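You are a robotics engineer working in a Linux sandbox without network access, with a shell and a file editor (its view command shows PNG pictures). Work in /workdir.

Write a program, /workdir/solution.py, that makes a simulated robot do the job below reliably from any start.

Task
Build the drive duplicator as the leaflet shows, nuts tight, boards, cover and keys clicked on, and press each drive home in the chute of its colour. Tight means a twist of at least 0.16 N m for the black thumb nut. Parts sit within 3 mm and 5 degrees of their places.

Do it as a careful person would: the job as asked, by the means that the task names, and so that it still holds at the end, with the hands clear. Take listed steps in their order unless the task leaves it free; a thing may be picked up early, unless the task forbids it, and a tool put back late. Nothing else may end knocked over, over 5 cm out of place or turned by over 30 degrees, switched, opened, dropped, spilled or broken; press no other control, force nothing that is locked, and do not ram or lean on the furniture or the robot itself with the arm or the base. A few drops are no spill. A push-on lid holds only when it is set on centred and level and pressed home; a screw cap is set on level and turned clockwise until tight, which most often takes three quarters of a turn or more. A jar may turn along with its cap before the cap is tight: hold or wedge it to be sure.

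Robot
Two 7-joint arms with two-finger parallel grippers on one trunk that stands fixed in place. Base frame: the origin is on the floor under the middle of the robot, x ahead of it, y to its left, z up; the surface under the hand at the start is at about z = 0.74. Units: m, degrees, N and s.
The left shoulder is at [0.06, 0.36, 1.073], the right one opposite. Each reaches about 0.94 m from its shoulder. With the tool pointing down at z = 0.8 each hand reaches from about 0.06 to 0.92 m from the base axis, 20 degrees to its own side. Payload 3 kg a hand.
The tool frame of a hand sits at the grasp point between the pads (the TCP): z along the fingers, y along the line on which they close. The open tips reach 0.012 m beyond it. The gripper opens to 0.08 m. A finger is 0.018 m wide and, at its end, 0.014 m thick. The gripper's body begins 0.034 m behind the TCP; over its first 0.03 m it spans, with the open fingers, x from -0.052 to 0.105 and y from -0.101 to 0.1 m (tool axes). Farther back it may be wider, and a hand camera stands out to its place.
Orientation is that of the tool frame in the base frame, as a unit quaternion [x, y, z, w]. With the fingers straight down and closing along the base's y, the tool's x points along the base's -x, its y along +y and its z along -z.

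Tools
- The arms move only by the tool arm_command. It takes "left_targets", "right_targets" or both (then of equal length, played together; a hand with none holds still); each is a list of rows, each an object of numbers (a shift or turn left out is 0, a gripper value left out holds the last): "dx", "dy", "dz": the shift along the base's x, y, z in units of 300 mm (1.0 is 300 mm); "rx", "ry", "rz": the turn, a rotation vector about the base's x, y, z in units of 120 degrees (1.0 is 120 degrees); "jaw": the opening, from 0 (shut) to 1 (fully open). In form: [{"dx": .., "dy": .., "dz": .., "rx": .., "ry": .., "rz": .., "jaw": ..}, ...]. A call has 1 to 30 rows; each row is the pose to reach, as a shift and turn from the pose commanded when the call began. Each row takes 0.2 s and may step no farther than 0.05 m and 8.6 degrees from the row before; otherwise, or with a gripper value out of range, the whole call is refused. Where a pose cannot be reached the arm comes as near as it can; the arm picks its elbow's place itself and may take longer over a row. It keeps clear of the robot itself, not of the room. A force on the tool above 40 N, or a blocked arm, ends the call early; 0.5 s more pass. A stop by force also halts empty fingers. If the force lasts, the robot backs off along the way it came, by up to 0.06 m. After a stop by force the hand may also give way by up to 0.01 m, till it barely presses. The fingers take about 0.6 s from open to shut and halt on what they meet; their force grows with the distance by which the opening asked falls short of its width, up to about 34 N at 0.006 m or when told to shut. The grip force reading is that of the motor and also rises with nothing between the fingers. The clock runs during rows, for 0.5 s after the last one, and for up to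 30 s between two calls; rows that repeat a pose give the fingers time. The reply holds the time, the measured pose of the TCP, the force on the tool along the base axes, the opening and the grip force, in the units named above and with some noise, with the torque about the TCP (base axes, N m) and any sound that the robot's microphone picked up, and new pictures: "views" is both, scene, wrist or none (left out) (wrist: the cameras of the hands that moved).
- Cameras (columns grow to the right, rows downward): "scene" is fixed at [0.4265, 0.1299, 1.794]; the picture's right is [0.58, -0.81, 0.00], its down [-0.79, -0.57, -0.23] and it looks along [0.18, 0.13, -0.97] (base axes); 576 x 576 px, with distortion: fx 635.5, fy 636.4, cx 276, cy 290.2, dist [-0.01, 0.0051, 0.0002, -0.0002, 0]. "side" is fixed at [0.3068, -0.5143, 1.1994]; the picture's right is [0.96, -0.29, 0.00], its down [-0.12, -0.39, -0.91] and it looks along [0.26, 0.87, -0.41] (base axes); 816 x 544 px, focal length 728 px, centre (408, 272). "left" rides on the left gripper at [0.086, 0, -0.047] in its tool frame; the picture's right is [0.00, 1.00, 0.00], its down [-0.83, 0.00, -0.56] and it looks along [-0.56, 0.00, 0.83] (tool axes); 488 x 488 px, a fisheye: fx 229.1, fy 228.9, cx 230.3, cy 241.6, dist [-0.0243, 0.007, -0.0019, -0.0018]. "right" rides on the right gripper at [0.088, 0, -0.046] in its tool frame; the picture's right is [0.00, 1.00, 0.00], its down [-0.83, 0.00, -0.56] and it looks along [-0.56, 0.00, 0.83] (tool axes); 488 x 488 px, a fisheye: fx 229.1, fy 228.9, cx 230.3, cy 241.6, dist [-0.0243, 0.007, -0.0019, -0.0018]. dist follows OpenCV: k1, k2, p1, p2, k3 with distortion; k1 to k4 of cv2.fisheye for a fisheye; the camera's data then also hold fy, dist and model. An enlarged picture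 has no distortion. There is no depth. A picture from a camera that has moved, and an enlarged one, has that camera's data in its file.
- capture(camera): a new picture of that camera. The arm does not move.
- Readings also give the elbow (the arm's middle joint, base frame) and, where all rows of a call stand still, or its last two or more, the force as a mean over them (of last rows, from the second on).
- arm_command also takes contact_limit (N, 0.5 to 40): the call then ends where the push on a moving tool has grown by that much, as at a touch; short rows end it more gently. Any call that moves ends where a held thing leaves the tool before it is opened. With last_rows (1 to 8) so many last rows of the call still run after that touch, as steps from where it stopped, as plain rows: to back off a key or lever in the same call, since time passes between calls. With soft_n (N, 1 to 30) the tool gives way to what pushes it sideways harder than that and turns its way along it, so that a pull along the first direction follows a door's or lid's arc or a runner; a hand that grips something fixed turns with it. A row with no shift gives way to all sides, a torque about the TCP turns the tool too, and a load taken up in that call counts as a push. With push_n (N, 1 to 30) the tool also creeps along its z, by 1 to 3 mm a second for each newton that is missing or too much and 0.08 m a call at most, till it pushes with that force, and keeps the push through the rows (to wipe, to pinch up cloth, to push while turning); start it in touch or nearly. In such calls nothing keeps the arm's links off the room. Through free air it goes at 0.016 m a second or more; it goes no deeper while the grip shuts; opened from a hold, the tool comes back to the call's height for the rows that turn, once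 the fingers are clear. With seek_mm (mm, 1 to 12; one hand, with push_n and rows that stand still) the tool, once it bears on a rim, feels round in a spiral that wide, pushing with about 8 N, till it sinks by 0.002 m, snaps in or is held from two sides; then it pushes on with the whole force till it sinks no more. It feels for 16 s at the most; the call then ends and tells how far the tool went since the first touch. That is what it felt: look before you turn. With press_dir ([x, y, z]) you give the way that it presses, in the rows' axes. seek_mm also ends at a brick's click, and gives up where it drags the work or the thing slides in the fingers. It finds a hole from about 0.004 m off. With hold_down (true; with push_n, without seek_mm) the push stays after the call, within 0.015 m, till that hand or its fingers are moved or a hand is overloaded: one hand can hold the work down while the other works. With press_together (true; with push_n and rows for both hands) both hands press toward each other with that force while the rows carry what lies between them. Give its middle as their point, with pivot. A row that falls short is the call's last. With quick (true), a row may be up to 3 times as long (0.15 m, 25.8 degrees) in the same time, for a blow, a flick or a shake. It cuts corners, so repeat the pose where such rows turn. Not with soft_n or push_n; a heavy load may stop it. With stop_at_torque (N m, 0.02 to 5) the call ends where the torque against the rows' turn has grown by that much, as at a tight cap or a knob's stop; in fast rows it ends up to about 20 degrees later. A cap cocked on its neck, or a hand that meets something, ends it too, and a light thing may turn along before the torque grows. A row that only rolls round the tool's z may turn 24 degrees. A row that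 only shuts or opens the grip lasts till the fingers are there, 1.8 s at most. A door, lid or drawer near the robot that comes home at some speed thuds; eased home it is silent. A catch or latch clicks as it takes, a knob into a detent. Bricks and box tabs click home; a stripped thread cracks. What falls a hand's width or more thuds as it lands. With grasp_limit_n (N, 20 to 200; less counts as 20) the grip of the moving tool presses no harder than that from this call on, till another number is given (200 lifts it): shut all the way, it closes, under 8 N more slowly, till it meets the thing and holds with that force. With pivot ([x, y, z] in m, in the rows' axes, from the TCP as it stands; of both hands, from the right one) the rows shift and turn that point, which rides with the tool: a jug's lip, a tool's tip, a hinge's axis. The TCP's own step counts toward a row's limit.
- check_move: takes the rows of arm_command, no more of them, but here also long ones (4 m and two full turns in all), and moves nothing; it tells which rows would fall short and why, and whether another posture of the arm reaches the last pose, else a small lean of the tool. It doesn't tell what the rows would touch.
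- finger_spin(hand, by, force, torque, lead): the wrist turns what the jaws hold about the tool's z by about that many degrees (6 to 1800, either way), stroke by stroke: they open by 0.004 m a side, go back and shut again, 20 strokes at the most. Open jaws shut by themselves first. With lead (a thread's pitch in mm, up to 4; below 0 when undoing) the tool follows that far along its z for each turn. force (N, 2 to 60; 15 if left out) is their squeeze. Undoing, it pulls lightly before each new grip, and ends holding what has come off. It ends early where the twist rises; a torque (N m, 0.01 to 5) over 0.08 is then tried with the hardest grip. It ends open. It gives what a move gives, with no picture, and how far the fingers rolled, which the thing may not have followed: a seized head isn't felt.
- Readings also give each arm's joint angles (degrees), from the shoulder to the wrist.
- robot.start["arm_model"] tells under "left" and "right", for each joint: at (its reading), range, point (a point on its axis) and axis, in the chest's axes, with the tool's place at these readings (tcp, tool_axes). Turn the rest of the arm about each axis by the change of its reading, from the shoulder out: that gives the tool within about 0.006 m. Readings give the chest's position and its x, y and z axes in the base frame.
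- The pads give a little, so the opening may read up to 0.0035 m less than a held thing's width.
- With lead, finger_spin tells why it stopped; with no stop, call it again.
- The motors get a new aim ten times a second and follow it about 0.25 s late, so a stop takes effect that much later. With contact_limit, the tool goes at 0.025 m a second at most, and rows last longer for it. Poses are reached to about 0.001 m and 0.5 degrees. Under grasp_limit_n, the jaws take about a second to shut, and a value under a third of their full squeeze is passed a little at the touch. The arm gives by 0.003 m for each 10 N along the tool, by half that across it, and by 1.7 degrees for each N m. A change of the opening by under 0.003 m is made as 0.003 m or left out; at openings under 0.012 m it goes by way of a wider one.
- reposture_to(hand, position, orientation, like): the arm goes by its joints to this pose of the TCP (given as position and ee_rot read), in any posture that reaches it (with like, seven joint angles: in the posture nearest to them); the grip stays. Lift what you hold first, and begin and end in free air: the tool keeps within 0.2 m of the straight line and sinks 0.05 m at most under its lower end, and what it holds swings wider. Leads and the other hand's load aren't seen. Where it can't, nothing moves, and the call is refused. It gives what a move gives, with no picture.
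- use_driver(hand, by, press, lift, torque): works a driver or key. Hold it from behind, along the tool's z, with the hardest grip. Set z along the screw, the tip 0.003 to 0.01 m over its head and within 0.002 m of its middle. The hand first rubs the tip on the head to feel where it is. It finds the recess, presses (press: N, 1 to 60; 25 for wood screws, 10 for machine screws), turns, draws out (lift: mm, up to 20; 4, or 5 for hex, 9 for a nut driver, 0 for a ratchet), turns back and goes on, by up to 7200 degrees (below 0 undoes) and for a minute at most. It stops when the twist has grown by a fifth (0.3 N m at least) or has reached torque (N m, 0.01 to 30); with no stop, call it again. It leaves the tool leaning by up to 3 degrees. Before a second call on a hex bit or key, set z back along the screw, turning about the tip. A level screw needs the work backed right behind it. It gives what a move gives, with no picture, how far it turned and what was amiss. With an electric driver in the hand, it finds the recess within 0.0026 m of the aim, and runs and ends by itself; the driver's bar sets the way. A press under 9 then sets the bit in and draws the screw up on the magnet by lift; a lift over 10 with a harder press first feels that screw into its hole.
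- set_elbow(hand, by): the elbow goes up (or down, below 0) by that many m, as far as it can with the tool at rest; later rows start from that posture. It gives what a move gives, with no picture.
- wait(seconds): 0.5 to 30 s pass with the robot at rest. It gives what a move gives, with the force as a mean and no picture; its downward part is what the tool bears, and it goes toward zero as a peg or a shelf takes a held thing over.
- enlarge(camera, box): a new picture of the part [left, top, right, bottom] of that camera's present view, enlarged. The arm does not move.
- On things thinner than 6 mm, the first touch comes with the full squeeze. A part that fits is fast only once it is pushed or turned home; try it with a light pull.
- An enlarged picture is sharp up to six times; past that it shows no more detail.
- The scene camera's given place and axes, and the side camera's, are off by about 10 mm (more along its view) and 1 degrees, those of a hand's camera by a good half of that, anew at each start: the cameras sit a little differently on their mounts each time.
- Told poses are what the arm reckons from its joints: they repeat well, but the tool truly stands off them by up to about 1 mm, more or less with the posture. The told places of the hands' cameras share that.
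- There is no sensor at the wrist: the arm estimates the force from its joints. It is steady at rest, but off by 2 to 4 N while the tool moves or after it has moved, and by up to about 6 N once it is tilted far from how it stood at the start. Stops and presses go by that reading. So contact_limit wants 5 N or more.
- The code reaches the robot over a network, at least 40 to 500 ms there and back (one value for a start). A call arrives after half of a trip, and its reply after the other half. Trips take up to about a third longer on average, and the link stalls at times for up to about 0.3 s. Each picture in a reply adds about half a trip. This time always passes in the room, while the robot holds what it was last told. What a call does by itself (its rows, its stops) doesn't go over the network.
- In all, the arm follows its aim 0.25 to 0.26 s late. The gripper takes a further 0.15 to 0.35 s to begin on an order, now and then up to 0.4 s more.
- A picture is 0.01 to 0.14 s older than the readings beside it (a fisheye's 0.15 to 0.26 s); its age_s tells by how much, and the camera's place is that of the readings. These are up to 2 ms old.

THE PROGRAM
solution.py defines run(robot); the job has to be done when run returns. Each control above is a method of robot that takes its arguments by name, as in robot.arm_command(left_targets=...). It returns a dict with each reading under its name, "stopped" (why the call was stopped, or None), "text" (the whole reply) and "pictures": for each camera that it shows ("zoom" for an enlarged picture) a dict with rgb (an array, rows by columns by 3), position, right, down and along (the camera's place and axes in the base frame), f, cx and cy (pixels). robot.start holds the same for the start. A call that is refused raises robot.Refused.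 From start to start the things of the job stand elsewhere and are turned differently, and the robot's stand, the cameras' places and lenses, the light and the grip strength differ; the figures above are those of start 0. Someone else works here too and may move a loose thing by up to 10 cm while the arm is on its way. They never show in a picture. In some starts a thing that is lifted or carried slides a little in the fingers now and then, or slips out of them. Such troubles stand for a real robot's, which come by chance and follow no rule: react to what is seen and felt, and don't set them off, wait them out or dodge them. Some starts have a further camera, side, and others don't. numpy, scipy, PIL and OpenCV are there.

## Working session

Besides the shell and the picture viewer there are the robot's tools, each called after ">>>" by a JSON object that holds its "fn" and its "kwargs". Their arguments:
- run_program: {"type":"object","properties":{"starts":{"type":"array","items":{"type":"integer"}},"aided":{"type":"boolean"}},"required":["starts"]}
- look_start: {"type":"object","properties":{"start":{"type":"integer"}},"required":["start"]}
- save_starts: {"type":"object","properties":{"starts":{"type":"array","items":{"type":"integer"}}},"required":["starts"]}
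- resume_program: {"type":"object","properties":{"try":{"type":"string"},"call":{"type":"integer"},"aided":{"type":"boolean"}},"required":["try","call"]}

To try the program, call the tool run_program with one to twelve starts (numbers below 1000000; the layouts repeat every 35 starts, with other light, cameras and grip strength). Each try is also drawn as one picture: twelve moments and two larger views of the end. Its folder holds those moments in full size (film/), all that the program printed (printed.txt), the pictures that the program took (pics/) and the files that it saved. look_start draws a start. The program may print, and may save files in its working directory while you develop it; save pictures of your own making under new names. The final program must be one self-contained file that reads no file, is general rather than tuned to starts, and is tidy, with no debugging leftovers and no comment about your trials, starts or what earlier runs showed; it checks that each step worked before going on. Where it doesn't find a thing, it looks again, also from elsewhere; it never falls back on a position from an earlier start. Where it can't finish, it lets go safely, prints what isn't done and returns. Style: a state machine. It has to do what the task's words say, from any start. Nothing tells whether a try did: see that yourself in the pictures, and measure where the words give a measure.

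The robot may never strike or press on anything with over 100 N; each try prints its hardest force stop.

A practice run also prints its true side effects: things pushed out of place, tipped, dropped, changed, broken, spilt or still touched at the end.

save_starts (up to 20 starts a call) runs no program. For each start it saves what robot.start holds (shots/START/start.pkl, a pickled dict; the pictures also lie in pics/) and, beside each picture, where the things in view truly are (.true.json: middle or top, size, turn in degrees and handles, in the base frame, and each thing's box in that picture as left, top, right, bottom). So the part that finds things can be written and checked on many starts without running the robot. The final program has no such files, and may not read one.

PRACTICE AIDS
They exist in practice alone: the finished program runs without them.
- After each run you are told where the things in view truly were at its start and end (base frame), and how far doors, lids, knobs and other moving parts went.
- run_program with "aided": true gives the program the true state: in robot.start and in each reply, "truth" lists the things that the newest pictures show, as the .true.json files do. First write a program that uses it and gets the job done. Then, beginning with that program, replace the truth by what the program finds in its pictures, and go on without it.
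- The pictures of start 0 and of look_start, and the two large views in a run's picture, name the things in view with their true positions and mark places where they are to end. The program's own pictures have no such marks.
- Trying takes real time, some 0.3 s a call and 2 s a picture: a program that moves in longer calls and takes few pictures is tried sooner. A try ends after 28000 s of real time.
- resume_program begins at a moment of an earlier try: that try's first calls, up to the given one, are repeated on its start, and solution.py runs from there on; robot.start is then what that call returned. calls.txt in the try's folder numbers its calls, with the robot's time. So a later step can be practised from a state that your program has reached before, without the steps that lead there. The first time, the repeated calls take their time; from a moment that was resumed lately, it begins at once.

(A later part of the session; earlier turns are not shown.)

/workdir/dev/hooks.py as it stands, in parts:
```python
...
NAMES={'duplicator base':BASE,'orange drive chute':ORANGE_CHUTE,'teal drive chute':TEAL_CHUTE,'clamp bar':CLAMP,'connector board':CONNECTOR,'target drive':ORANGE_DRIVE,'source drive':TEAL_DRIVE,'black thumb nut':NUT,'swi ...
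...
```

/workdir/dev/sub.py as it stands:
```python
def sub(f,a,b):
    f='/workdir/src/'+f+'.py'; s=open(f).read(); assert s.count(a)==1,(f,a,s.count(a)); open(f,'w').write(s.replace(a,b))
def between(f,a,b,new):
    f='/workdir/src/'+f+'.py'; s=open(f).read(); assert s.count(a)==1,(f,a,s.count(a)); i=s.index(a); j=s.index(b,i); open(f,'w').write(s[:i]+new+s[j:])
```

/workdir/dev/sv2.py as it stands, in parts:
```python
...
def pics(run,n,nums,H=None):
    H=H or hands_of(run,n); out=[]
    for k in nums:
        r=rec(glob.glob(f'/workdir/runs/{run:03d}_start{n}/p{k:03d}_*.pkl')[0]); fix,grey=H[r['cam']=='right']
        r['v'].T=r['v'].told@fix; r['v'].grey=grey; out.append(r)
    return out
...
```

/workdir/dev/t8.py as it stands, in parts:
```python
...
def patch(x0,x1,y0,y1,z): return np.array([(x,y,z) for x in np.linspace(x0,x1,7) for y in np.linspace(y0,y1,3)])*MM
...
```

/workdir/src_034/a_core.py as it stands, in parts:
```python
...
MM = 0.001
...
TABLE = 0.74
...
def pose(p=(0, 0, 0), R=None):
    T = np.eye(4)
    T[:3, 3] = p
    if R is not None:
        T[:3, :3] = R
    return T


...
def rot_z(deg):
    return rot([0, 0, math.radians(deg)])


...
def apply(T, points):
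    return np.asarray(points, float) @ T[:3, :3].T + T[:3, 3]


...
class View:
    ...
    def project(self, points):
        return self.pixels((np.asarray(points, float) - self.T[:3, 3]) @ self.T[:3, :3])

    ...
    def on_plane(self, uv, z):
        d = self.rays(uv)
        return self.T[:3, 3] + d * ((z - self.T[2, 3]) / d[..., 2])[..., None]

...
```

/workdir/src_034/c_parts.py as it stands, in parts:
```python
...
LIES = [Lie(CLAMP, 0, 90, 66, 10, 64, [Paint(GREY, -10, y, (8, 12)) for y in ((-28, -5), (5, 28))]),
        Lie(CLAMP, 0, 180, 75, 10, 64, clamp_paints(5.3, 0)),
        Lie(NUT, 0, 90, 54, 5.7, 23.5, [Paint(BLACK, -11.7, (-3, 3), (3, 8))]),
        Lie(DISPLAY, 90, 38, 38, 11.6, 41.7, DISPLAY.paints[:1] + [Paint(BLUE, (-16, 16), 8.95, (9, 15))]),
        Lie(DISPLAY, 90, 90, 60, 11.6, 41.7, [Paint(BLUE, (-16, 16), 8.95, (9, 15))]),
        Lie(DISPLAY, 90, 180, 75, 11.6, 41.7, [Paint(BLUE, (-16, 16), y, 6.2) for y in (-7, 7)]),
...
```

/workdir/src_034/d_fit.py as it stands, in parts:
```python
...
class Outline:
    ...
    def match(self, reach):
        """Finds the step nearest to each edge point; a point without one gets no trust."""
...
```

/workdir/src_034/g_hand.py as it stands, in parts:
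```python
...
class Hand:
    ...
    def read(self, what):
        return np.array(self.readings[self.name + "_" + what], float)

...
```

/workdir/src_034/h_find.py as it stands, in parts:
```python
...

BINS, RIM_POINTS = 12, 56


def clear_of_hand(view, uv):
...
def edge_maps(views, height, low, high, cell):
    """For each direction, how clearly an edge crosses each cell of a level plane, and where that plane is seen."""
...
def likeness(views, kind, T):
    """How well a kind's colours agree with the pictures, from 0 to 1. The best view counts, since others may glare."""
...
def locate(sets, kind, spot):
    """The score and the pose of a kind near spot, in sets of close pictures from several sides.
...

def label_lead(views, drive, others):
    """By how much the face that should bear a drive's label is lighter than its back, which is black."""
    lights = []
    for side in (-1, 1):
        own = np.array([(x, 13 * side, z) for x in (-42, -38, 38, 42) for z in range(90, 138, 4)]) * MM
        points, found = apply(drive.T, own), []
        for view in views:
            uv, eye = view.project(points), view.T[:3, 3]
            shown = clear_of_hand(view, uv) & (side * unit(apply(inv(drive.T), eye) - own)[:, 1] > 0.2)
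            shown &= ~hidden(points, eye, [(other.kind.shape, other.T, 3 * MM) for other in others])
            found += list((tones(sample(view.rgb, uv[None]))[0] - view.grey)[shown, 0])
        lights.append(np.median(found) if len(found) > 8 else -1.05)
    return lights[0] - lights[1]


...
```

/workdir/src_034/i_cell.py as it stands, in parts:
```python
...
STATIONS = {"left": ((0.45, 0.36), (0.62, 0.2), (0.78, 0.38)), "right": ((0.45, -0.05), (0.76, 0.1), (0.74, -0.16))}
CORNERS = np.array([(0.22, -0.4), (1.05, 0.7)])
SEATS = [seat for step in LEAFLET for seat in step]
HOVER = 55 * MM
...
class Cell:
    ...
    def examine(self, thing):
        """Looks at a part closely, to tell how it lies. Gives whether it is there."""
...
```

```bash
cd /workdir; cat dev/t53.py | head -40; grep -n "def pics" -A10 dev/sv2.py; grep -h "examine.*True" runs/0{25,26,28,31,32,34,35}_*/log.txt | grep -v " 0s" | wc -l
```

```text
exec(open('/workdir/dev/t51.py').read().split("if __name__")[0])
ims=[]
for n,first,part,at,tilt in CASES:
    C=cache(n); R=[r for r in recs(24,'close',n) if first-3<r['n']<first]
    for r in R: r['v'].grey=C['hands'][r['cam']=='right'][1]
    sets=[[r['v']] for r in R]; t0=time.time()
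    S=[(*locate(sets,k,np.array(at)),k) for k in [part]+LIES if k.part is part]
    S.sort(key=lambda s:-s[0]); print(n,part.name,tilt,'%.0fs'%(time.time()-t0),'|',*['%s %.2f y%.0f z%.1f t%.0f;'%(nm(k),s,yaw_of(T),(T[2,3]-TABLE)*1e3,math.degrees(math.acos(T[2,2]))) for s,T,k in S if T is not None])
    ims.append(cv2.resize(draw(R[0]['v'],[(S[0][2].shape,S[0][1])]),(260,260)))
ims+=[ims[0]*0]
cv2.imwrite('v/a.png',np.vstack([np.hstack(ims[i:i+5]) for i in (0,5)]))
15:def pics(run,n,nums,H=None):
16-    H=H or hands_of(run,n); out=[]
17-    for k in nums:
18-        r=rec(glob.glob(f'/workdir/runs/{run:03d}_start{n}/p{k:03d}_*.pkl')[0]); fix,grey=H[r['cam']=='right']
19-        r['v'].T=r['v'].told@fix; r['v'].grey=grey; out.append(r)
20-    return out
21-def stations_of(run,n):
22-    R=pics(run,n,range(72)); out=[]
23-    for k in range(0,72,12):
24-        s=St(); s.wholes=[R[k+i]['v'] for i in (0,10,11)]; s.zooms=[r['v'] for r in R[k+1:k+10]]; out.append(s)
25-    return out
108
```

```bash
cd /workdir; cat > dev/t78.py <<'E'
exec(open('/workdir/dev/sv2.py').read())
KINDS={k.name:k for k in NAMES.values()}
run,n=map(int,sys.argv[1:3]); D=f'/workdir/runs/{run:03d}_start{n}/'
for l in open(D+'log.txt'):
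    m=re.match(r'!! examine ([a-z ]+)(/L\d)? \[ *(-?\d+)\. +(-?\d+)\.\] (\d+) -> (\w+).*true (.*) (\d+)s',l)
    if not m or m[8]=='0': continue
    part=KINDS[m[1]]; at=np.array([int(m[3]),int(m[4])])*MM; k=int(m[5]); nums=[]
    while glob.glob(D+'p%03d_examine.pkl'%k): nums.append(k); k+=1
    sets=[]
    for r in pics(run,n,nums):
        if sets and np.linalg.norm(sets[-1][0].T-r['v'].T)<1e-3: sets[-1].append(r['v'])
        else: sets.append([r['v']])
    sets=sets[:3]; S=[(*locate(sets,k,at),k) for k in [part]+LIES if k.part is part]; s,T,k=max(S,key=lambda s:s[0])
    if T is None: continue
    print(n,m[1],m[5],m[6],m[7],'%.2f like %.2f'%(s,likeness(sum(sets,[]),k,T)),'z%.0f t%.0f'%((T[2,3]-TABLE)*1e3,math.degrees(math.acos(min(1,T[2,2])))),flush=True)
E
(OMP_NUM_THREADS=1 python3 dev/t78.py 35 58 > /tmp/a0 2>&1 &); for s in 44 47 51 52; do OMP_NUM_THREADS=1 python3 dev/t78.py 35 $s; done; sleep 100; cat /tmp/a0
```

```text
44 connector board 128 True [(0, -95.0, 7)] 0.76 like 0.70 z0 t1
44 yellow key 327 True [] 0.90 like 0.86 z1 t0
47 switch board 231 True [(21, 11.0, 16)] 0.72 like 0.83 z6 t21
51 orange chute 154 True [(0, -90.0, 26)] 0.81 like 0.96 z2 t0
52 thumb nut 205 False [] 0.36 like 0.52 z4 t0
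52 thumb nut 208 False [(0, -154.0, 32)] 0.45 like 0.84 z21 t0
52 thumb nut 211 False [] 0.42 like 0.69 z15 t0
52 thumb nut 214 False [] 0.26 like 0.65 z12 t0
52 thumb nut 297 False [] 0.37 like 0.67 z0 t0
52 thumb nut 300 False [] 0.39 like 0.88 z7 t12
52 cover 442 True [(0, -135.0, 8)] 0.81 like 0.77 z1 t0
58 clamp bar 209 False [] 0.33 like 0.99 z-2 t0
58 clamp bar 212 False [] 0.35 like 0.79 z8 t0
58 clamp bar 215 False [] 0.36 like 0.59 z3 t0
58 clamp bar 218 False [(0, -86.0, 18)] 0.58 like 0.55 z10 t0
58 clamp bar 281 True [] 0.48 like 0.80 z13 t0
58 clamp bar 384 False [] 0.38 like 0.80 z20 t0
58 clamp bar 387 False [] 0.36 like 1.00 z7 t0
58 clamp bar 390 True [] 0.47 like 0.96 z-1 t0
58 clamp bar 394 False [] 0.41 like 0.93 z4 t0
58 clamp bar 417 False [] 0.33 like 0.98 z-1 t0
58 clamp bar 420 True [] 0.46 like 0.90 z17 t0
58 clamp bar 424 True [] 0.53 like 0.92 z8 t0
58 clamp bar 448 True [] 0.50 like 0.93 z20 t0
58 clamp bar 472 True [] 0.43 like 0.57 z7 t0
58 clamp bar 496 True [] 0.48 like 0.92 z-0 t1
58 clamp bar 519 False [] 0.37 like 0.80 z6 t0
58 clamp bar 522 True [] 0.51 like 0.93 z0 t1
58 clamp bar 526 False [] 0.45 like 0.94 z13 t0
58 clamp bar 549 False [] 0.37 like 0.81 z-2 t0
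58 clamp bar 552 True [] 0.49 like 0.94 z5 t0
```

```bash
cd /workdir; grep -c "examine.*True" runs/0{25,26,28,31,32,34}_*/log.txt | grep -v ":0" | tr '\n' ' '; ls runs/025_start13 | grep -c cell; grep -n "def hands_of" -A8 dev/sv2.py
```

```text
runs/025_start13/log.txt:14 runs/025_start22/log.txt:19 runs/025_start6/log.txt:16 runs/026_start16/log.txt:1 runs/026_start21/log.txt:1 runs/028_start28/log.txt:1 runs/028_start30/log.txt:12 runs/028_start31/log.txt:2 runs/028_start33/log.txt:2 runs/028_start34/log.txt:11 runs/031_start31/log.txt:1 runs/031_start6/log.txt:1 runs/032_start35/log.txt:2 runs/032_start38/log.txt:1 runs/032_start39/log.txt:1 runs/032_start40/log.txt:7 runs/032_start42/log.txt:1 runs/034_start35/log.txt:3 0
5:def hands_of(run,n):
6-    f=f'/workdir/runs/{run:03d}_start{n}/cell01.pkl'
7-    if os.path.exists(f): return pickle.load(open(f,'rb'))['hands']
8-    st=Fake(n).start
9-    return pickle.load(open('/workdir/dev/cache/%s.pkl'%hashlib.md5(repr(np.round(np.r_[st['left_position'],st['right_position'],st['pictures']['scene']['position']],3).tolist()).encode()).hexdigest()[:10],'rb'))['hands']
10-def rec(f):
11-    r=pickle.load(open(f,'rb'))
12-    if r['pic']['rgb'].ndim<3: r['pic']['rgb']=cv2.imdecode(r['pic']['rgb'],1)
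13-    r['v']=View(r['pic']); r['v'].T=r['v'].told@r['fix']; r['v'].tool=r['tool']; r['v'].screens=[(PALM if a else FINGER,T,g) for a,T,g in r['screens']]
```

```bash
cd /workdir; export OMP_NUM_THREADS=1; (for a in "25 13" "25 6" "26 16" "26 21" "32 35" "34 35"; do python3 dev/t78.py $a; done > /tmp/a0 2>&1 &); (for a in "25 22" "28 28" "28 31" "28 33" "32 38" "32 39" "32 40" "32 42" "31 6"; do python3 dev/t78.py $a; done > /tmp/a1 2>&1 &)
python3 - <<'E'
exec(open('/workdir/dev/sub.py').read())
sub('h_find','''def label_lead(''','''def fresh_patches(before, after, known):
    """The poses of the patches, the largest first, in which the picture after has new edges, away from known things."""
    cell, level = 1.5 * MM, TABLE + 8 * MM
    old, new = (edge_maps([view], level, *CORNERS, cell)[0] for view in (before, after))
    fresh = np.max([now - cv2.dilate(then, np.ones((3, 3), np.uint8)) for then, now in zip(old, new)], 0)
    fresh = np.uint8(cv2.blur(np.maximum(fresh, 0), (7, 7)) > 0.4)
    for thing in known:
        outline = after.on_plane(after.project(apply(thing.T, thing.kind.shape.corners)), level)
        hull = cv2.convexHull(np.int32((outline[:, :2] - CORNERS[0]) / cell)[:, ::-1])
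        cv2.polylines(cv2.fillConvexPoly(fresh, hull, 0), [hull], True, 0, 20)
    patches = sorted(cv2.findContours(fresh, cv2.RETR_EXTERNAL, cv2.CHAIN_APPROX_SIMPLE)[0], key=cv2.contourArea)
    boxes = [cv2.minAreaRect(patch[:, 0, ::-1]) for patch in patches[::-1] if cv2.contourArea(patch) > 150]
    return [pose((*(CORNERS[0] + cell * np.array(middle)), TABLE), rot_z(yaw + 90 * (width > length)))
            for middle, (length, width), yaw in boxes]


def label_lead(''')
sub('h_find','''BINS, RIM_POINTS = 12, 56
''','''BINS, RIM_POINTS = 12, 56
CORNERS = np.array([(0.22, -0.4), (1.05, 0.7)])
''')
sub('i_cell','''CORNERS = np.array([(0.22, -0.4), (1.05, 0.7)])
''','')
E
grep -n "def sub" -A12 dev/sub.py
```

```text
1:def sub(f,a,b):
2-    f='/workdir/src/'+f+'.py'; s=open(f).read(); assert s.count(a)==1,(f,a,s.count(a)); open(f,'w').write(s.replace(a,b))
3-def between(f,a,b,new):
4-    f='/workdir/src/'+f+'.py'; s=open(f).read(); assert s.count(a)==1,(f,a,s.count(a)); i=s.index(a); j=s.index(b,i); open(f,'w').write(s[:i]+new+s[j:])
```

```bash
cd /workdir; ps aux | grep -c python; ps aux | grep python | head; cat /tmp/a0 /tmp/a1 | tail -80; wc -l src/*.py
```

```text
4
agent    25271  0.0  0.0   4320  2660 ?        S    00:41   0:00 grep python
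13 connector board 81 True [(0, -79.0, 17)] 0.80 like 0.81 z11 t0
13 clamp bar 116 True [(90, -147.0, 10)] 0.86 like 0.97 z0 t1
13 clamp bar 141 True [(0, -135.0, 7)] 0.88 like 0.96 z0 t1
13 clamp bar 175 True [(0, -3.0, 7)] 0.77 like 0.91 z1 t1
13 switch board 210 True [(15, -88.0, 21)] 0.71 like 0.80 z11 t15
13 display 243 True [(180, 54.0, 8)] 0.85 like 0.93 z1 t0
13 display 268 True [(90, -180.0, 9)] 0.90 like 0.91 z1 t1
13 display 293 True [(38, -180.0, 7)] 0.85 like 0.87 z1 t0
22 connector board 21 True [(0, 81.0, 7)] 0.80 like 0.75 z0 t0
22 connector board 45 True [(11, -147.0, 16)] 0.55 like 0.69 z9 t11
22 clamp bar 83 True [] 0.71 like 0.74 z0 t0
22 clamp bar 108 True [(90, 136.0, 10)] 0.85 like 0.93 z0 t0
22 clamp bar 133 True [(0, -44.0, 7)] 0.74 like 0.70 z-0 t0
22 clamp bar 157 True [(0, -51.0, 7)] 0.72 like 0.66 z0 t0
22 clamp bar 181 True [(0, -106.0, 7)] 0.76 like 0.76 z-0 t0
22 switch board 223 True [(25, -175.0, 18)] 0.67 like 0.77 z7 t23
22 white key 226 True [(0, -152.0, 6)] 0.95 like 0.96 z1 t0
22 switch board 230 False [(25, -175.0, 18)] 0.65 like 0.78 z7 t24
   169 src/a_core.py
   161 src/b_shape.py
   345 src/c_parts.py
   178 src/d_fit.py
    78 src/e_arm.py
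   208 src/f_plan.py
   175 src/g_hand.py
   333 src/h_find.py
   393 src/i_cell.py
   385 src/j_job.py
  2425 total
```

```bash
cd /workdir; cat src/i_cell.py
```

```text
# ---------------------------------------------------------------- the table, and the hands' ways over it

TALLEST = 0.16
PARKS = {"left": (0.25, 0.38, 1.22), "right": (0.25, -0.48, 1.18)}
STATIONS = {"left": ((0.45, 0.36), (0.62, 0.2), (0.78, 0.38)), "right": ((0.45, -0.05), (0.76, 0.1), (0.74, -0.16))}
SEATS = [seat for step in LEAFLET for seat in step]
HOVER = 55 * MM
NEAR_EDGE, REACH = 0.335, 0.925
RELAY_COST, ASIDE_COST, MOST_RELAYS = 7, 25, 3
RACK = Solid(rectangle(-63, 63, -26, 26), -4, 27)


class Station:
    """Pictures taken from one place above the table: enlarged ones, and whole ones from a little way apart."""

    def __init__(self, hand, steps):
        hand.settle()
        self.hand, self.wholes = hand, [hand.capture()]
        below = self.wholes[0].project(self.wholes[0].T[:3, 3] - UP)
        self.zooms = [hand.enlarge(below + (x, y), 57) for x in (-100, 0, 100) for y in (-100, 0, 100)]
        start = hand.aim
        for step in steps:
            hand.move(shifted(start, step))
            hand.settle()
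            self.wholes.append(hand.capture())


class Cell:
    """What is known of the table. Until it has been surveyed, the hands stay high and away from the wall."""

    def __init__(self, robot):
        readings = dict(robot.start)
        self.hands = [Hand(robot, name, readings) for name in HANDS]
        self.base, self.things, self.blanks, self.mishaps, self.refreshes = None, [], [], [], 0
        self.clutter, self.wall, self.slack, self.surveyed = NO_POINTS, 0.545, 0.0, False

    def seated(self):
        return [thing for thing in self.things if thing.seat]

    def loose(self):
        held = [hand.thing for hand in self.hands]
        return [thing for thing in self.things if not thing.seat and thing not in held]

    def wanted(self, seats):
        return [thing for thing in self.loose() if any(thing.kind.part is seat.kind for seat in seats)]

    def assembly(self):
        """The base with all that is seated on it, as one shape. Edges that are faint or can shift don't count."""
        shape, faint = Shape(), [CLAMP, NUT] + [CONNECTOR] * any(thing.kind.shape is CHUTE for thing in self.seated())
        shape.add(BASE.shape, np.eye(4))
        for thing in self.seated():
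            shape.add(thing.kind.shape, inv(self.base.T) @ thing.T, 0.4 * (thing.kind not in faint))
        return shape.done()

    def move_base(self, T):
        for thing in self.seated():
            thing.T = T @ inv(self.base.T) @ thing.T
        self.base.T = T

    def obstacles(self, without=None):
        if not self.surveyed:
            return Obstacles(NO_POINTS, TABLE + TALLEST, self.wall)
        skins = [apply(thing.T, thing.kind.shape.skin) for thing in self.things + [self.base] if thing is not without]
        return Obstacles(np.vstack(skins + [self.clutter]), TABLE, self.wall, self.slack)

    def screens(self, thing):
        """The things near this one, which may hide some of it."""
        return [(other.kind.shape, other.T, 0.5 * MM) for other in self.things
                if other is not thing and np.linalg.norm(other.T[:3, 3] - thing.T[:3, 3]) < 0.2]

    def drives(self, more=()):
        """The standing drives as screens."""
        return [(DRIVE, thing.T, 0) for thing in self.loose() + self.seated() + list(more) if thing.kind.shape is DRIVE]

    # ---- ways

    def travel(self, hand, q):
        """Takes a hand to the posture q, with the other one out of its way."""
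        for other in self.hands:
            if other is not hand:
                self.park(other)
        self.follow(hand, q)

    def go_over(self, hand, T, q):
        """Takes a hand to the pose T, in a posture like q, or to as far above it as there is ample room."""
        poses = [shifted(T, rise * MM * UP) for rise in range(0, 70, 10)]
        postures, ends = hand.arm.solve(poses, q)
        obstacles = self.obstacles(hand.thing)
        rooms = [min(AMPLE_ROOM, obstacles.hand(above, hand.width, hand.load)) for above in poses]
        self.travel(hand, postures[np.argmax(np.where(ends > 2, rooms, -1))])

    def park(self, hand):
        spot = pose(PARKS[hand.name], DOWN)
        if np.linalg.norm(hand.pose[:3, 3] - spot[:3, 3]) > 0.03:
            self.follow(hand, hand.arm.solve(spot)[0][0])

    def follow(self, hand, q):
        postures = route(hand.arm, hand.posture, q, self.obstacles(hand.thing), hand.width, hand.load)
        if not postures:
            raise Trouble(f"no clear way was found for the {hand.name} arm")
        for posture in postures:
            stopped = hand.swing(posture)
            if stopped:
                raise Trouble(f"the {hand.name} arm stopped on its way: {stopped}")

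    def viewpoints(self, hand, target, distance, pitch, tilt):
        """Postures, the easiest first, in which the camera is that far from target and tilt degrees off its upright."""
        yaws = np.arange(-180, 180, 20)
        poses = [pose(target + distance * rot_z(yaw) @ rot_y(-tilt) @ UP - R @ hand.mount[:3, 3], R)
                 for yaw, R in ((yaw, tool_down(yaw, pitch)) for yaw in yaws)]
        postures, ends = hand.arm.solve(poses)
        obstacles = self.obstacles(hand.thing)
        cost = np.abs(postures[:, 4]) - np.minimum(ends, 40)
        return [postures[i] for i in np.argsort(cost) if ends[i] > 12 and abs(postures[i, 4]) < 70
                and way_room(hand.arm, [postures[i]] * 2, obstacles, OPEN, None) > 15 * MM]

    # ---- looking over the table

    def overview(self, spots, steps=()):
        """Stations above these spots (hand, place), as far as they can be reached."""
        stations = []
        for hand, spot in spots:
            postures = self.viewpoints(hand, np.r_[spot, TABLE], 0.4, -20, 0)
            if postures:
                self.travel(hand, postures[0])
                if hand.width < 0.9 * OPEN and not hand.thing:
                    hand.move(OPEN)
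                stations.append(Station(hand, [np.multiply(step, (1, hand.arm.side, 1)) for step in steps]))
        return stations

    def all_spots(self):
        return [(hand, spot) for hand in self.hands for spot in STATIONS[hand.name]]

    def orbit(self, hand):
        """Sets of pictures of the base from all round it."""
        sets, target = [], apply(self.base.T, BASE.shape.middle)
        rounds = [sorted(self.viewpoints(hand, target, 0.31, pitch, tilt), key=lambda q: q[6])
                  for pitch, tilt in ((-20, 0), (5, 25))]
        postures = [found[i] for found in rounds if found for i in {0, len(found) // 2, len(found) - 1}]
        for q in sorted(postures, key=lambda q: q[6]):
            self.travel(hand, q)
            hand.settle()
            sets.append(hand.look(apply(self.base.T, BASE.shape.corners), 15 * MM, 150))
        return sets

    def tune(self, hand, stations):
        """Learns the mount and the colours of a hand's camera from the base, and corrects its pictures."""
        sets, own = self.orbit(hand), [station for station in stations if station.hand is hand]
        fix, T, support = calibrate(sets, [station.wholes[0] for station in own], self.base.T)
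        if support < 0.5:
            raise Trouble(f"the {hand.name} camera did not make out the base")
        hand.fix, self.base.T = fix, T
        views = sum((station.wholes + station.zooms for station in own), [])
        for view in sum(sets, views):
            view.T = view.told @ fix
        plate = [colours(view, BASE, paint, T) for view in sum(sets, []) for paint in BASE.paints]
        hand.grey = hand.grey + np.median(np.vstack([tones for tones in plate if tones is not None] or [[0, 0, 0]]), 0)
        for view in views:
            view.grey = hand.grey

    def missing(self):
        kinds = [seat.kind for seat in SEATS]
        for thing in self.things:
            kinds.remove(thing.kind.part)
        return kinds

    def forget(self, thing):
        self.things.remove(thing)
        self.blanks.append(thing)

    def doubt(self, kind, T, spot):
        """What a sighting loses for being far from where the part was lost, and for each time it led nowhere."""
        blanks = sum(np.linalg.norm((blank.T - T)[:2, 3]) < 25 * MM and blank.kind.part is kind.part
                     for blank in self.blanks)
        return 0 if spot is None else min(0.15, np.linalg.norm(T[:2, 3] - spot)) + 0.08 * blanks

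    def gather(self, stations, spot=None):
        """Seeks the missing parts in these stations' pictures, first the drives, which may hide others.

        Parts that were lost near spot may have fallen over, or onto something else, and get a close look."""
        sets, wanted, sightings, known = [station.zooms for station in stations], self.missing(), [], len(self.things)
        kinds = list(dict.fromkeys(wanted)) + [lie for lie in LIES if lie.part in wanted and spot is not None]
        for shape in sorted(dict.fromkeys(kind.shape for kind in kinds), key=lambda shape: shape is not DRIVE):
            same, screens = [kind for kind in kinds if kind.shape is shape], self.drives(choose(sightings, wanted))
            for score, kind, T in search(sets, same, *CORNERS, screens=screens):
                if min(np.linalg.norm((hand.arm.shoulder - T[:3, 3])[:2]) for hand in self.hands) < REACH:
                    sightings.append((score - self.doubt(kind, T, spot), kind, T))
        for perched in (False,) if spot is None else (False, True) * 2:
            shapes = [part.shape for part in self.missing()]
            taken = [thing for thing in self.things + [self.base] if not perched or thing.kind.part.shape in shapes]
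            for thing in choose(sightings, self.missing(), taken):
                sightings = [(score, kind, T) for score, kind, T in sightings
                             if kind.part is not thing.kind.part or np.linalg.norm((T - thing.T)[:2, 3]) > 0.01]
                there = spot is None or thing.kind.shape is DRIVE or self.examine(thing)
                (self.things if there else self.blanks).append(thing)
        for drive in [thing for thing in self.things[known:] if thing.kind.shape is DRIVE]:
            self.face(drive, [station.wholes[0] for station in stations])

    def close_looks(self, thing):
        """Sets of pictures of a thing from close by and from several sides, if a free hand gets there."""
        corners, sets = apply(thing.T, thing.kind.shape.corners), []
        distance = 0.22 + np.ptp(corners, axis=0).max() / 3
        ways = [(hand, self.viewpoints(hand, corners.mean(0), distance, 0, 30))
                for hand in self.hands if not hand.thing]
        hand, postures = max(ways, key=lambda found: len(found[1]))
        for q in sorted(postures, key=lambda q: q[6])[::max(1, (len(postures) - 1) // 2)][:3]:
            self.travel(hand, q)
            hand.move(OPEN)
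            hand.settle()
            sets.append(hand.look(corners, 25 * MM))
        return sets

    def face(self, drive, views):
        """Turns a drive's pose round if its label is on the other side. In doubt, it takes more pictures."""
        others = [thing for thing in self.things if thing is not drive]
        if abs(label_lead(views, drive, others)) < 0.25:
            views = sum(self.close_looks(drive), views)
        if label_lead(views, drive, others) < 0:
            drive.T = drive.T @ place(yaw=180)

    def examine(self, thing):
        """Looks at a part closely, to tell how it lies. Gives whether it is there."""
        part, sets = thing.kind.part, self.close_looks(thing)
        if len(sets) < 2:
            return True
        forms = [(*locate(sets, kind, thing.T[:2, 3]), kind) for kind in [part] + LIES if kind.part is part]
        score, T, thing.kind = max(forms, key=lambda found: found[0])
        twins = [other for other in self.things if other is not thing and other.kind.part.shape is part.shape]
        if score < 0.42 or any(overlap(thing.kind, T, other.kind, other.T) for other in twins):
            return False
        thing.T, thing.perched = T, not alike(BASE, T, grounded(part.shape, T), 2.5 * MM, 3)
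        return True

    def survey(self):
        """Finds the base, the parts, the wall and whatever else stands on the table."""
        stations = self.overview(self.all_spots(), [(0, -0.045, 0), (-0.045, 0, 0)])
        bases = choose(search([station.zooms for station in stations], [BASE], *CORNERS, 1), [BASE])
        if not bases:
            raise Trouble("the base was not found")
        self.base, self.things = bases[0], []
        for hand in self.hands[::-1]:
            self.tune(hand, stations)
        self.gather(stations)
        clouds = [stereo(station.wholes, self.things + [self.base]) for station in stations]
        racks = [apply(thing.T, RACK.skin()) for thing in self.things if thing.kind.shape is DRIVE]
        self.clutter = np.vstack([columns(clouds, self.things + [self.base])] + racks)
        edge = left_edge([view for station in stations for view in station.wholes])
        self.wall, self.surveyed = edge + 0.028 if edge else self.wall, True

    def confirm(self, stations):
        """Finds the base anew in these stations' pictures, and forgets the loose things that have left their places."""
        sets = [station.zooms for station in stations]

        def covered(thing):
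            return any(np.linalg.norm((views[0].T - thing.T)[:2, 3]) < 0.22 for views in sets)

        if covered(self.base):
            whole = Kind(BASE.name, self.assembly(), 7, BASE.paints)
            low, high = self.base.T[:2, 3] - 0.13, self.base.T[:2, 3] + 0.13
            poses = [self.base.T] + [T @ place(yaw=half) for views in sets for half in HALF
                                     for T in candidates(views, BASE, TABLE, low, high, 1)]
            score, T = max((appraise(sets, whole, T) for T in poses if angle_between(T, self.base.T) < 100),
                           key=lambda found: found[0])
            if score > 0.3:
                self.move_base(T)
        for thing in [thing for thing in self.loose() if covered(thing) and not thing.perched]:
            score, thing.T = appraise(sets, thing.kind, thing.T, self.drives())
            if score < 0.35:
                self.things.remove(thing)

    def refresh(self, spot, thorough):
        """Looks again round this spot, and over the whole table if something is missing; each time from new places."""
        self.refreshes += 1
        hand, stations = self.hands[0 if spot[1] > 0.1 else 1], []
        near, aside = np.clip(spot, (0.42, -0.2), (0.8, self.wall - 0.2)), rot_z(137 * self.refreshes)[:2, 0] * 0.04
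        close = [(hand, near), (hand, near - (0.09, 0.06 * hand.arm.side))]
        for spots in [close + self.all_spots()] if thorough and self.missing() else [close, self.all_spots()]:
            stations += self.overview([(hand, aside + at) for hand, at in spots])
            self.confirm(stations)
            self.gather(stations, spot)
            if not self.missing():
                break

    # ---- choosing a grip

    def approaches(self, thing, T, rise, picking=False, grips=None, turns=None):
        """Each hand's ways to a thing, were it at the pose T."""
        obstacles = self.obstacles(thing)
        if picking:
            points = np.vstack([obstacles.points, apply(T, thing.kind.shape.skin)])
            obstacles = Obstacles(points, TABLE, self.wall, self.slack)
        places = [T @ place(yaw=turn) for turn in turns or thing.kind.turns]
        return [Approach(hand, grips or thing.kind.grips, places, obstacles, rise, picking, self.mishaps)
                for hand in self.hands]

    def free_places(self, thing):
        """For each of a few spots with room for this thing and the fingers, the poses in which it could lie there.

        Low parts go where both hands reach. A drive goes near the robot, as far from all else as can be."""
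        yaws = {1: range(0, 360, 45), 2: range(0, 180, 30)}.get(1 if thing.kind in LIES else len(thing.kind.turns), [0])
        spans = [np.linspace(-half, half, 2 + int(half / 0.01)) for half in np.abs(thing.kind.shape.corners).max(0)[:2]]
        foot, grid = (np.stack(np.meshgrid(*axes), -1).reshape(-1, 2) for axes in (
            spans, (np.arange(NEAR_EDGE, 0.78, 0.02), np.arange(-0.4, self.wall - 0.12, 0.02))))
        feet = grid[:, None, None] + np.array([foot @ rot_z(yaw)[:2, :2].T for yaw in yaws])
        near, enough = ((0.35, -0.1), 0.11) if thing.kind.shape is DRIVE else ((0.5, 0.12), 0.045)
        rooms = cKDTree(self.obstacles(thing).points[:, :2]).query(feet, distance_upper_bound=enough)[0]
        rooms = np.where(feet[..., 0] > NEAR_EDGE, np.minimum(rooms, enough), 0).min(-1)
        spots = []
        for i in np.argsort(np.linalg.norm(grid - near, axis=1) - 8 * rooms.mean(1)):
            if len(spots) < 6 and rooms[i].max() > 12 * MM and all(np.hypot(*grid[i] - grid[j]) > 0.07 for j in spots):
                spots.append(i)
        return [[pose((*grid[i], TABLE), rot_z(yaw)) for yaw, room in zip(yaws, rooms[i]) if room > 12 * MM]
                for i in spots]

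    def relay(self, thing, picks, puts, bar):
        """The first of two moves, together cheaper than bar, that take a thing to its seat by way of a free spot."""
        best = None
        if not cheapest(thing, picks, picks, bar) or not cheapest(thing, puts, puts, bar):
            return None
        for places in self.free_places(thing):
            for T in places:
                second = cheapest(thing, self.approaches(thing, T, HOVER, True), puts, bar - RELAY_COST)
                first = second and cheapest(thing, picks, self.approaches(thing, T, 20 * MM),
                                            bar - RELAY_COST - second.cost)
                if first:
                    best, bar = first, RELAY_COST + first.cost + second.cost
            if best:
                best.cost = bar
                break
        return best

    def seatings(self, thing, seat):
        """Each hand's ways to set a thing into a seat. A nut is turned with the hand upright, from a fixed start."""
        puts = self.approaches(thing, shifted(self.base.T @ seat.T, seat.rest * UP), seat.entry - seat.rest + 10 * MM,
                               turns=HALF if seat.kind is NUT else None)
        for put in puts:
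            put.costs[[grip.askew and seat.kind.shape is not DRIVE for grip in put.grips]] = np.inf
            put.costs[1:] += np.inf if seat.kind is NUT else 0
        return puts

    def fitting(self, seats):
        """The best next move toward filling one of these seats: its cost, its plan, and the seat if it ends there."""
        best, pairs = (np.inf, None, None), []
        for seat in seats:
            for thing in self.loose():
                if thing.kind is seat.kind:
                    pairs.append((thing, self.approaches(thing, thing.T, HOVER, True), self.seatings(thing, seat)))
                    plan = cheapest(*pairs[-1], best[0])
                    best = (plan.cost, plan, seat) if plan else best
        for thing, picks, puts in pairs:
            plan = best[0] > RELAY_COST + 2 and thing.relays < MOST_RELAYS and self.relay(thing, picks, puts, best[0])
            best = (plan.cost, plan, None) if plan else best
        for thing in self.wanted(seats):
            plan = not best[1] and thing.kind in LIES and self.aside(thing)
            best = (plan.cost, plan, None) if plan else best
        return best

    def aside(self, thing):
        """The next move in taking a thing to a free spot, or None. One that has fallen over is tilted back there."""
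        picks, tried = self.approaches(thing, thing.T, HOVER, True), []
        for places in self.free_places(thing):
            tilted = [T @ thing.kind.righted for T in places]
            tried.append([Approach(hand, thing.kind.grips, tilted, self.obstacles(thing), 20 * MM, False, [])
                          for hand in self.hands])
            plan = cheapest(thing, picks, tried[-1])
            if plan:
                return plan
        relays = (self.relay(thing, picks, puts, np.inf) for puts in tried[:3] if thing.kind in LIES)
        return next(filter(None, relays), None)

    def plan(self, seats):
        """The next move and the seat in which it ends, if any.

        Things that block the way are set aside first. Where room is too short even so, the margins are cut."""
        cost, plan, seat = self.fitting(seats)
        wanted = self.wanted(seats)
        others = [thing for thing in self.loose() if thing not in wanted and thing.relays < MOST_RELAYS]
        drives = [thing for thing in others if thing.kind.shape is DRIVE]
        near = [thing for thing in others if not plan and thing not in drives
                and any(np.linalg.norm((thing.T - part.T)[:2, 3]) < 0.1 for part in wanted)]
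        if wanted and cost > ASIDE_COST:
            for blockers in [[thing] for thing in drives] + [drives] * (len(drives) > 1) + [[thing] for thing in near]:
                trial = copy.copy(self)
                trial.things = [thing for thing in self.things if thing not in blockers]
                if trial.fitting(seats)[0] < cost - ASIDE_COST:
                    plans = [found for found in map(self.aside, blockers) if found]
                    if plans:
                        return min(plans, key=lambda found: found.cost), None
        if wanted and not plan and not self.slack:
            trial = copy.copy(self)
            trial.slack = SLACK
            return trial.plan(seats)
        return plan, seat
```

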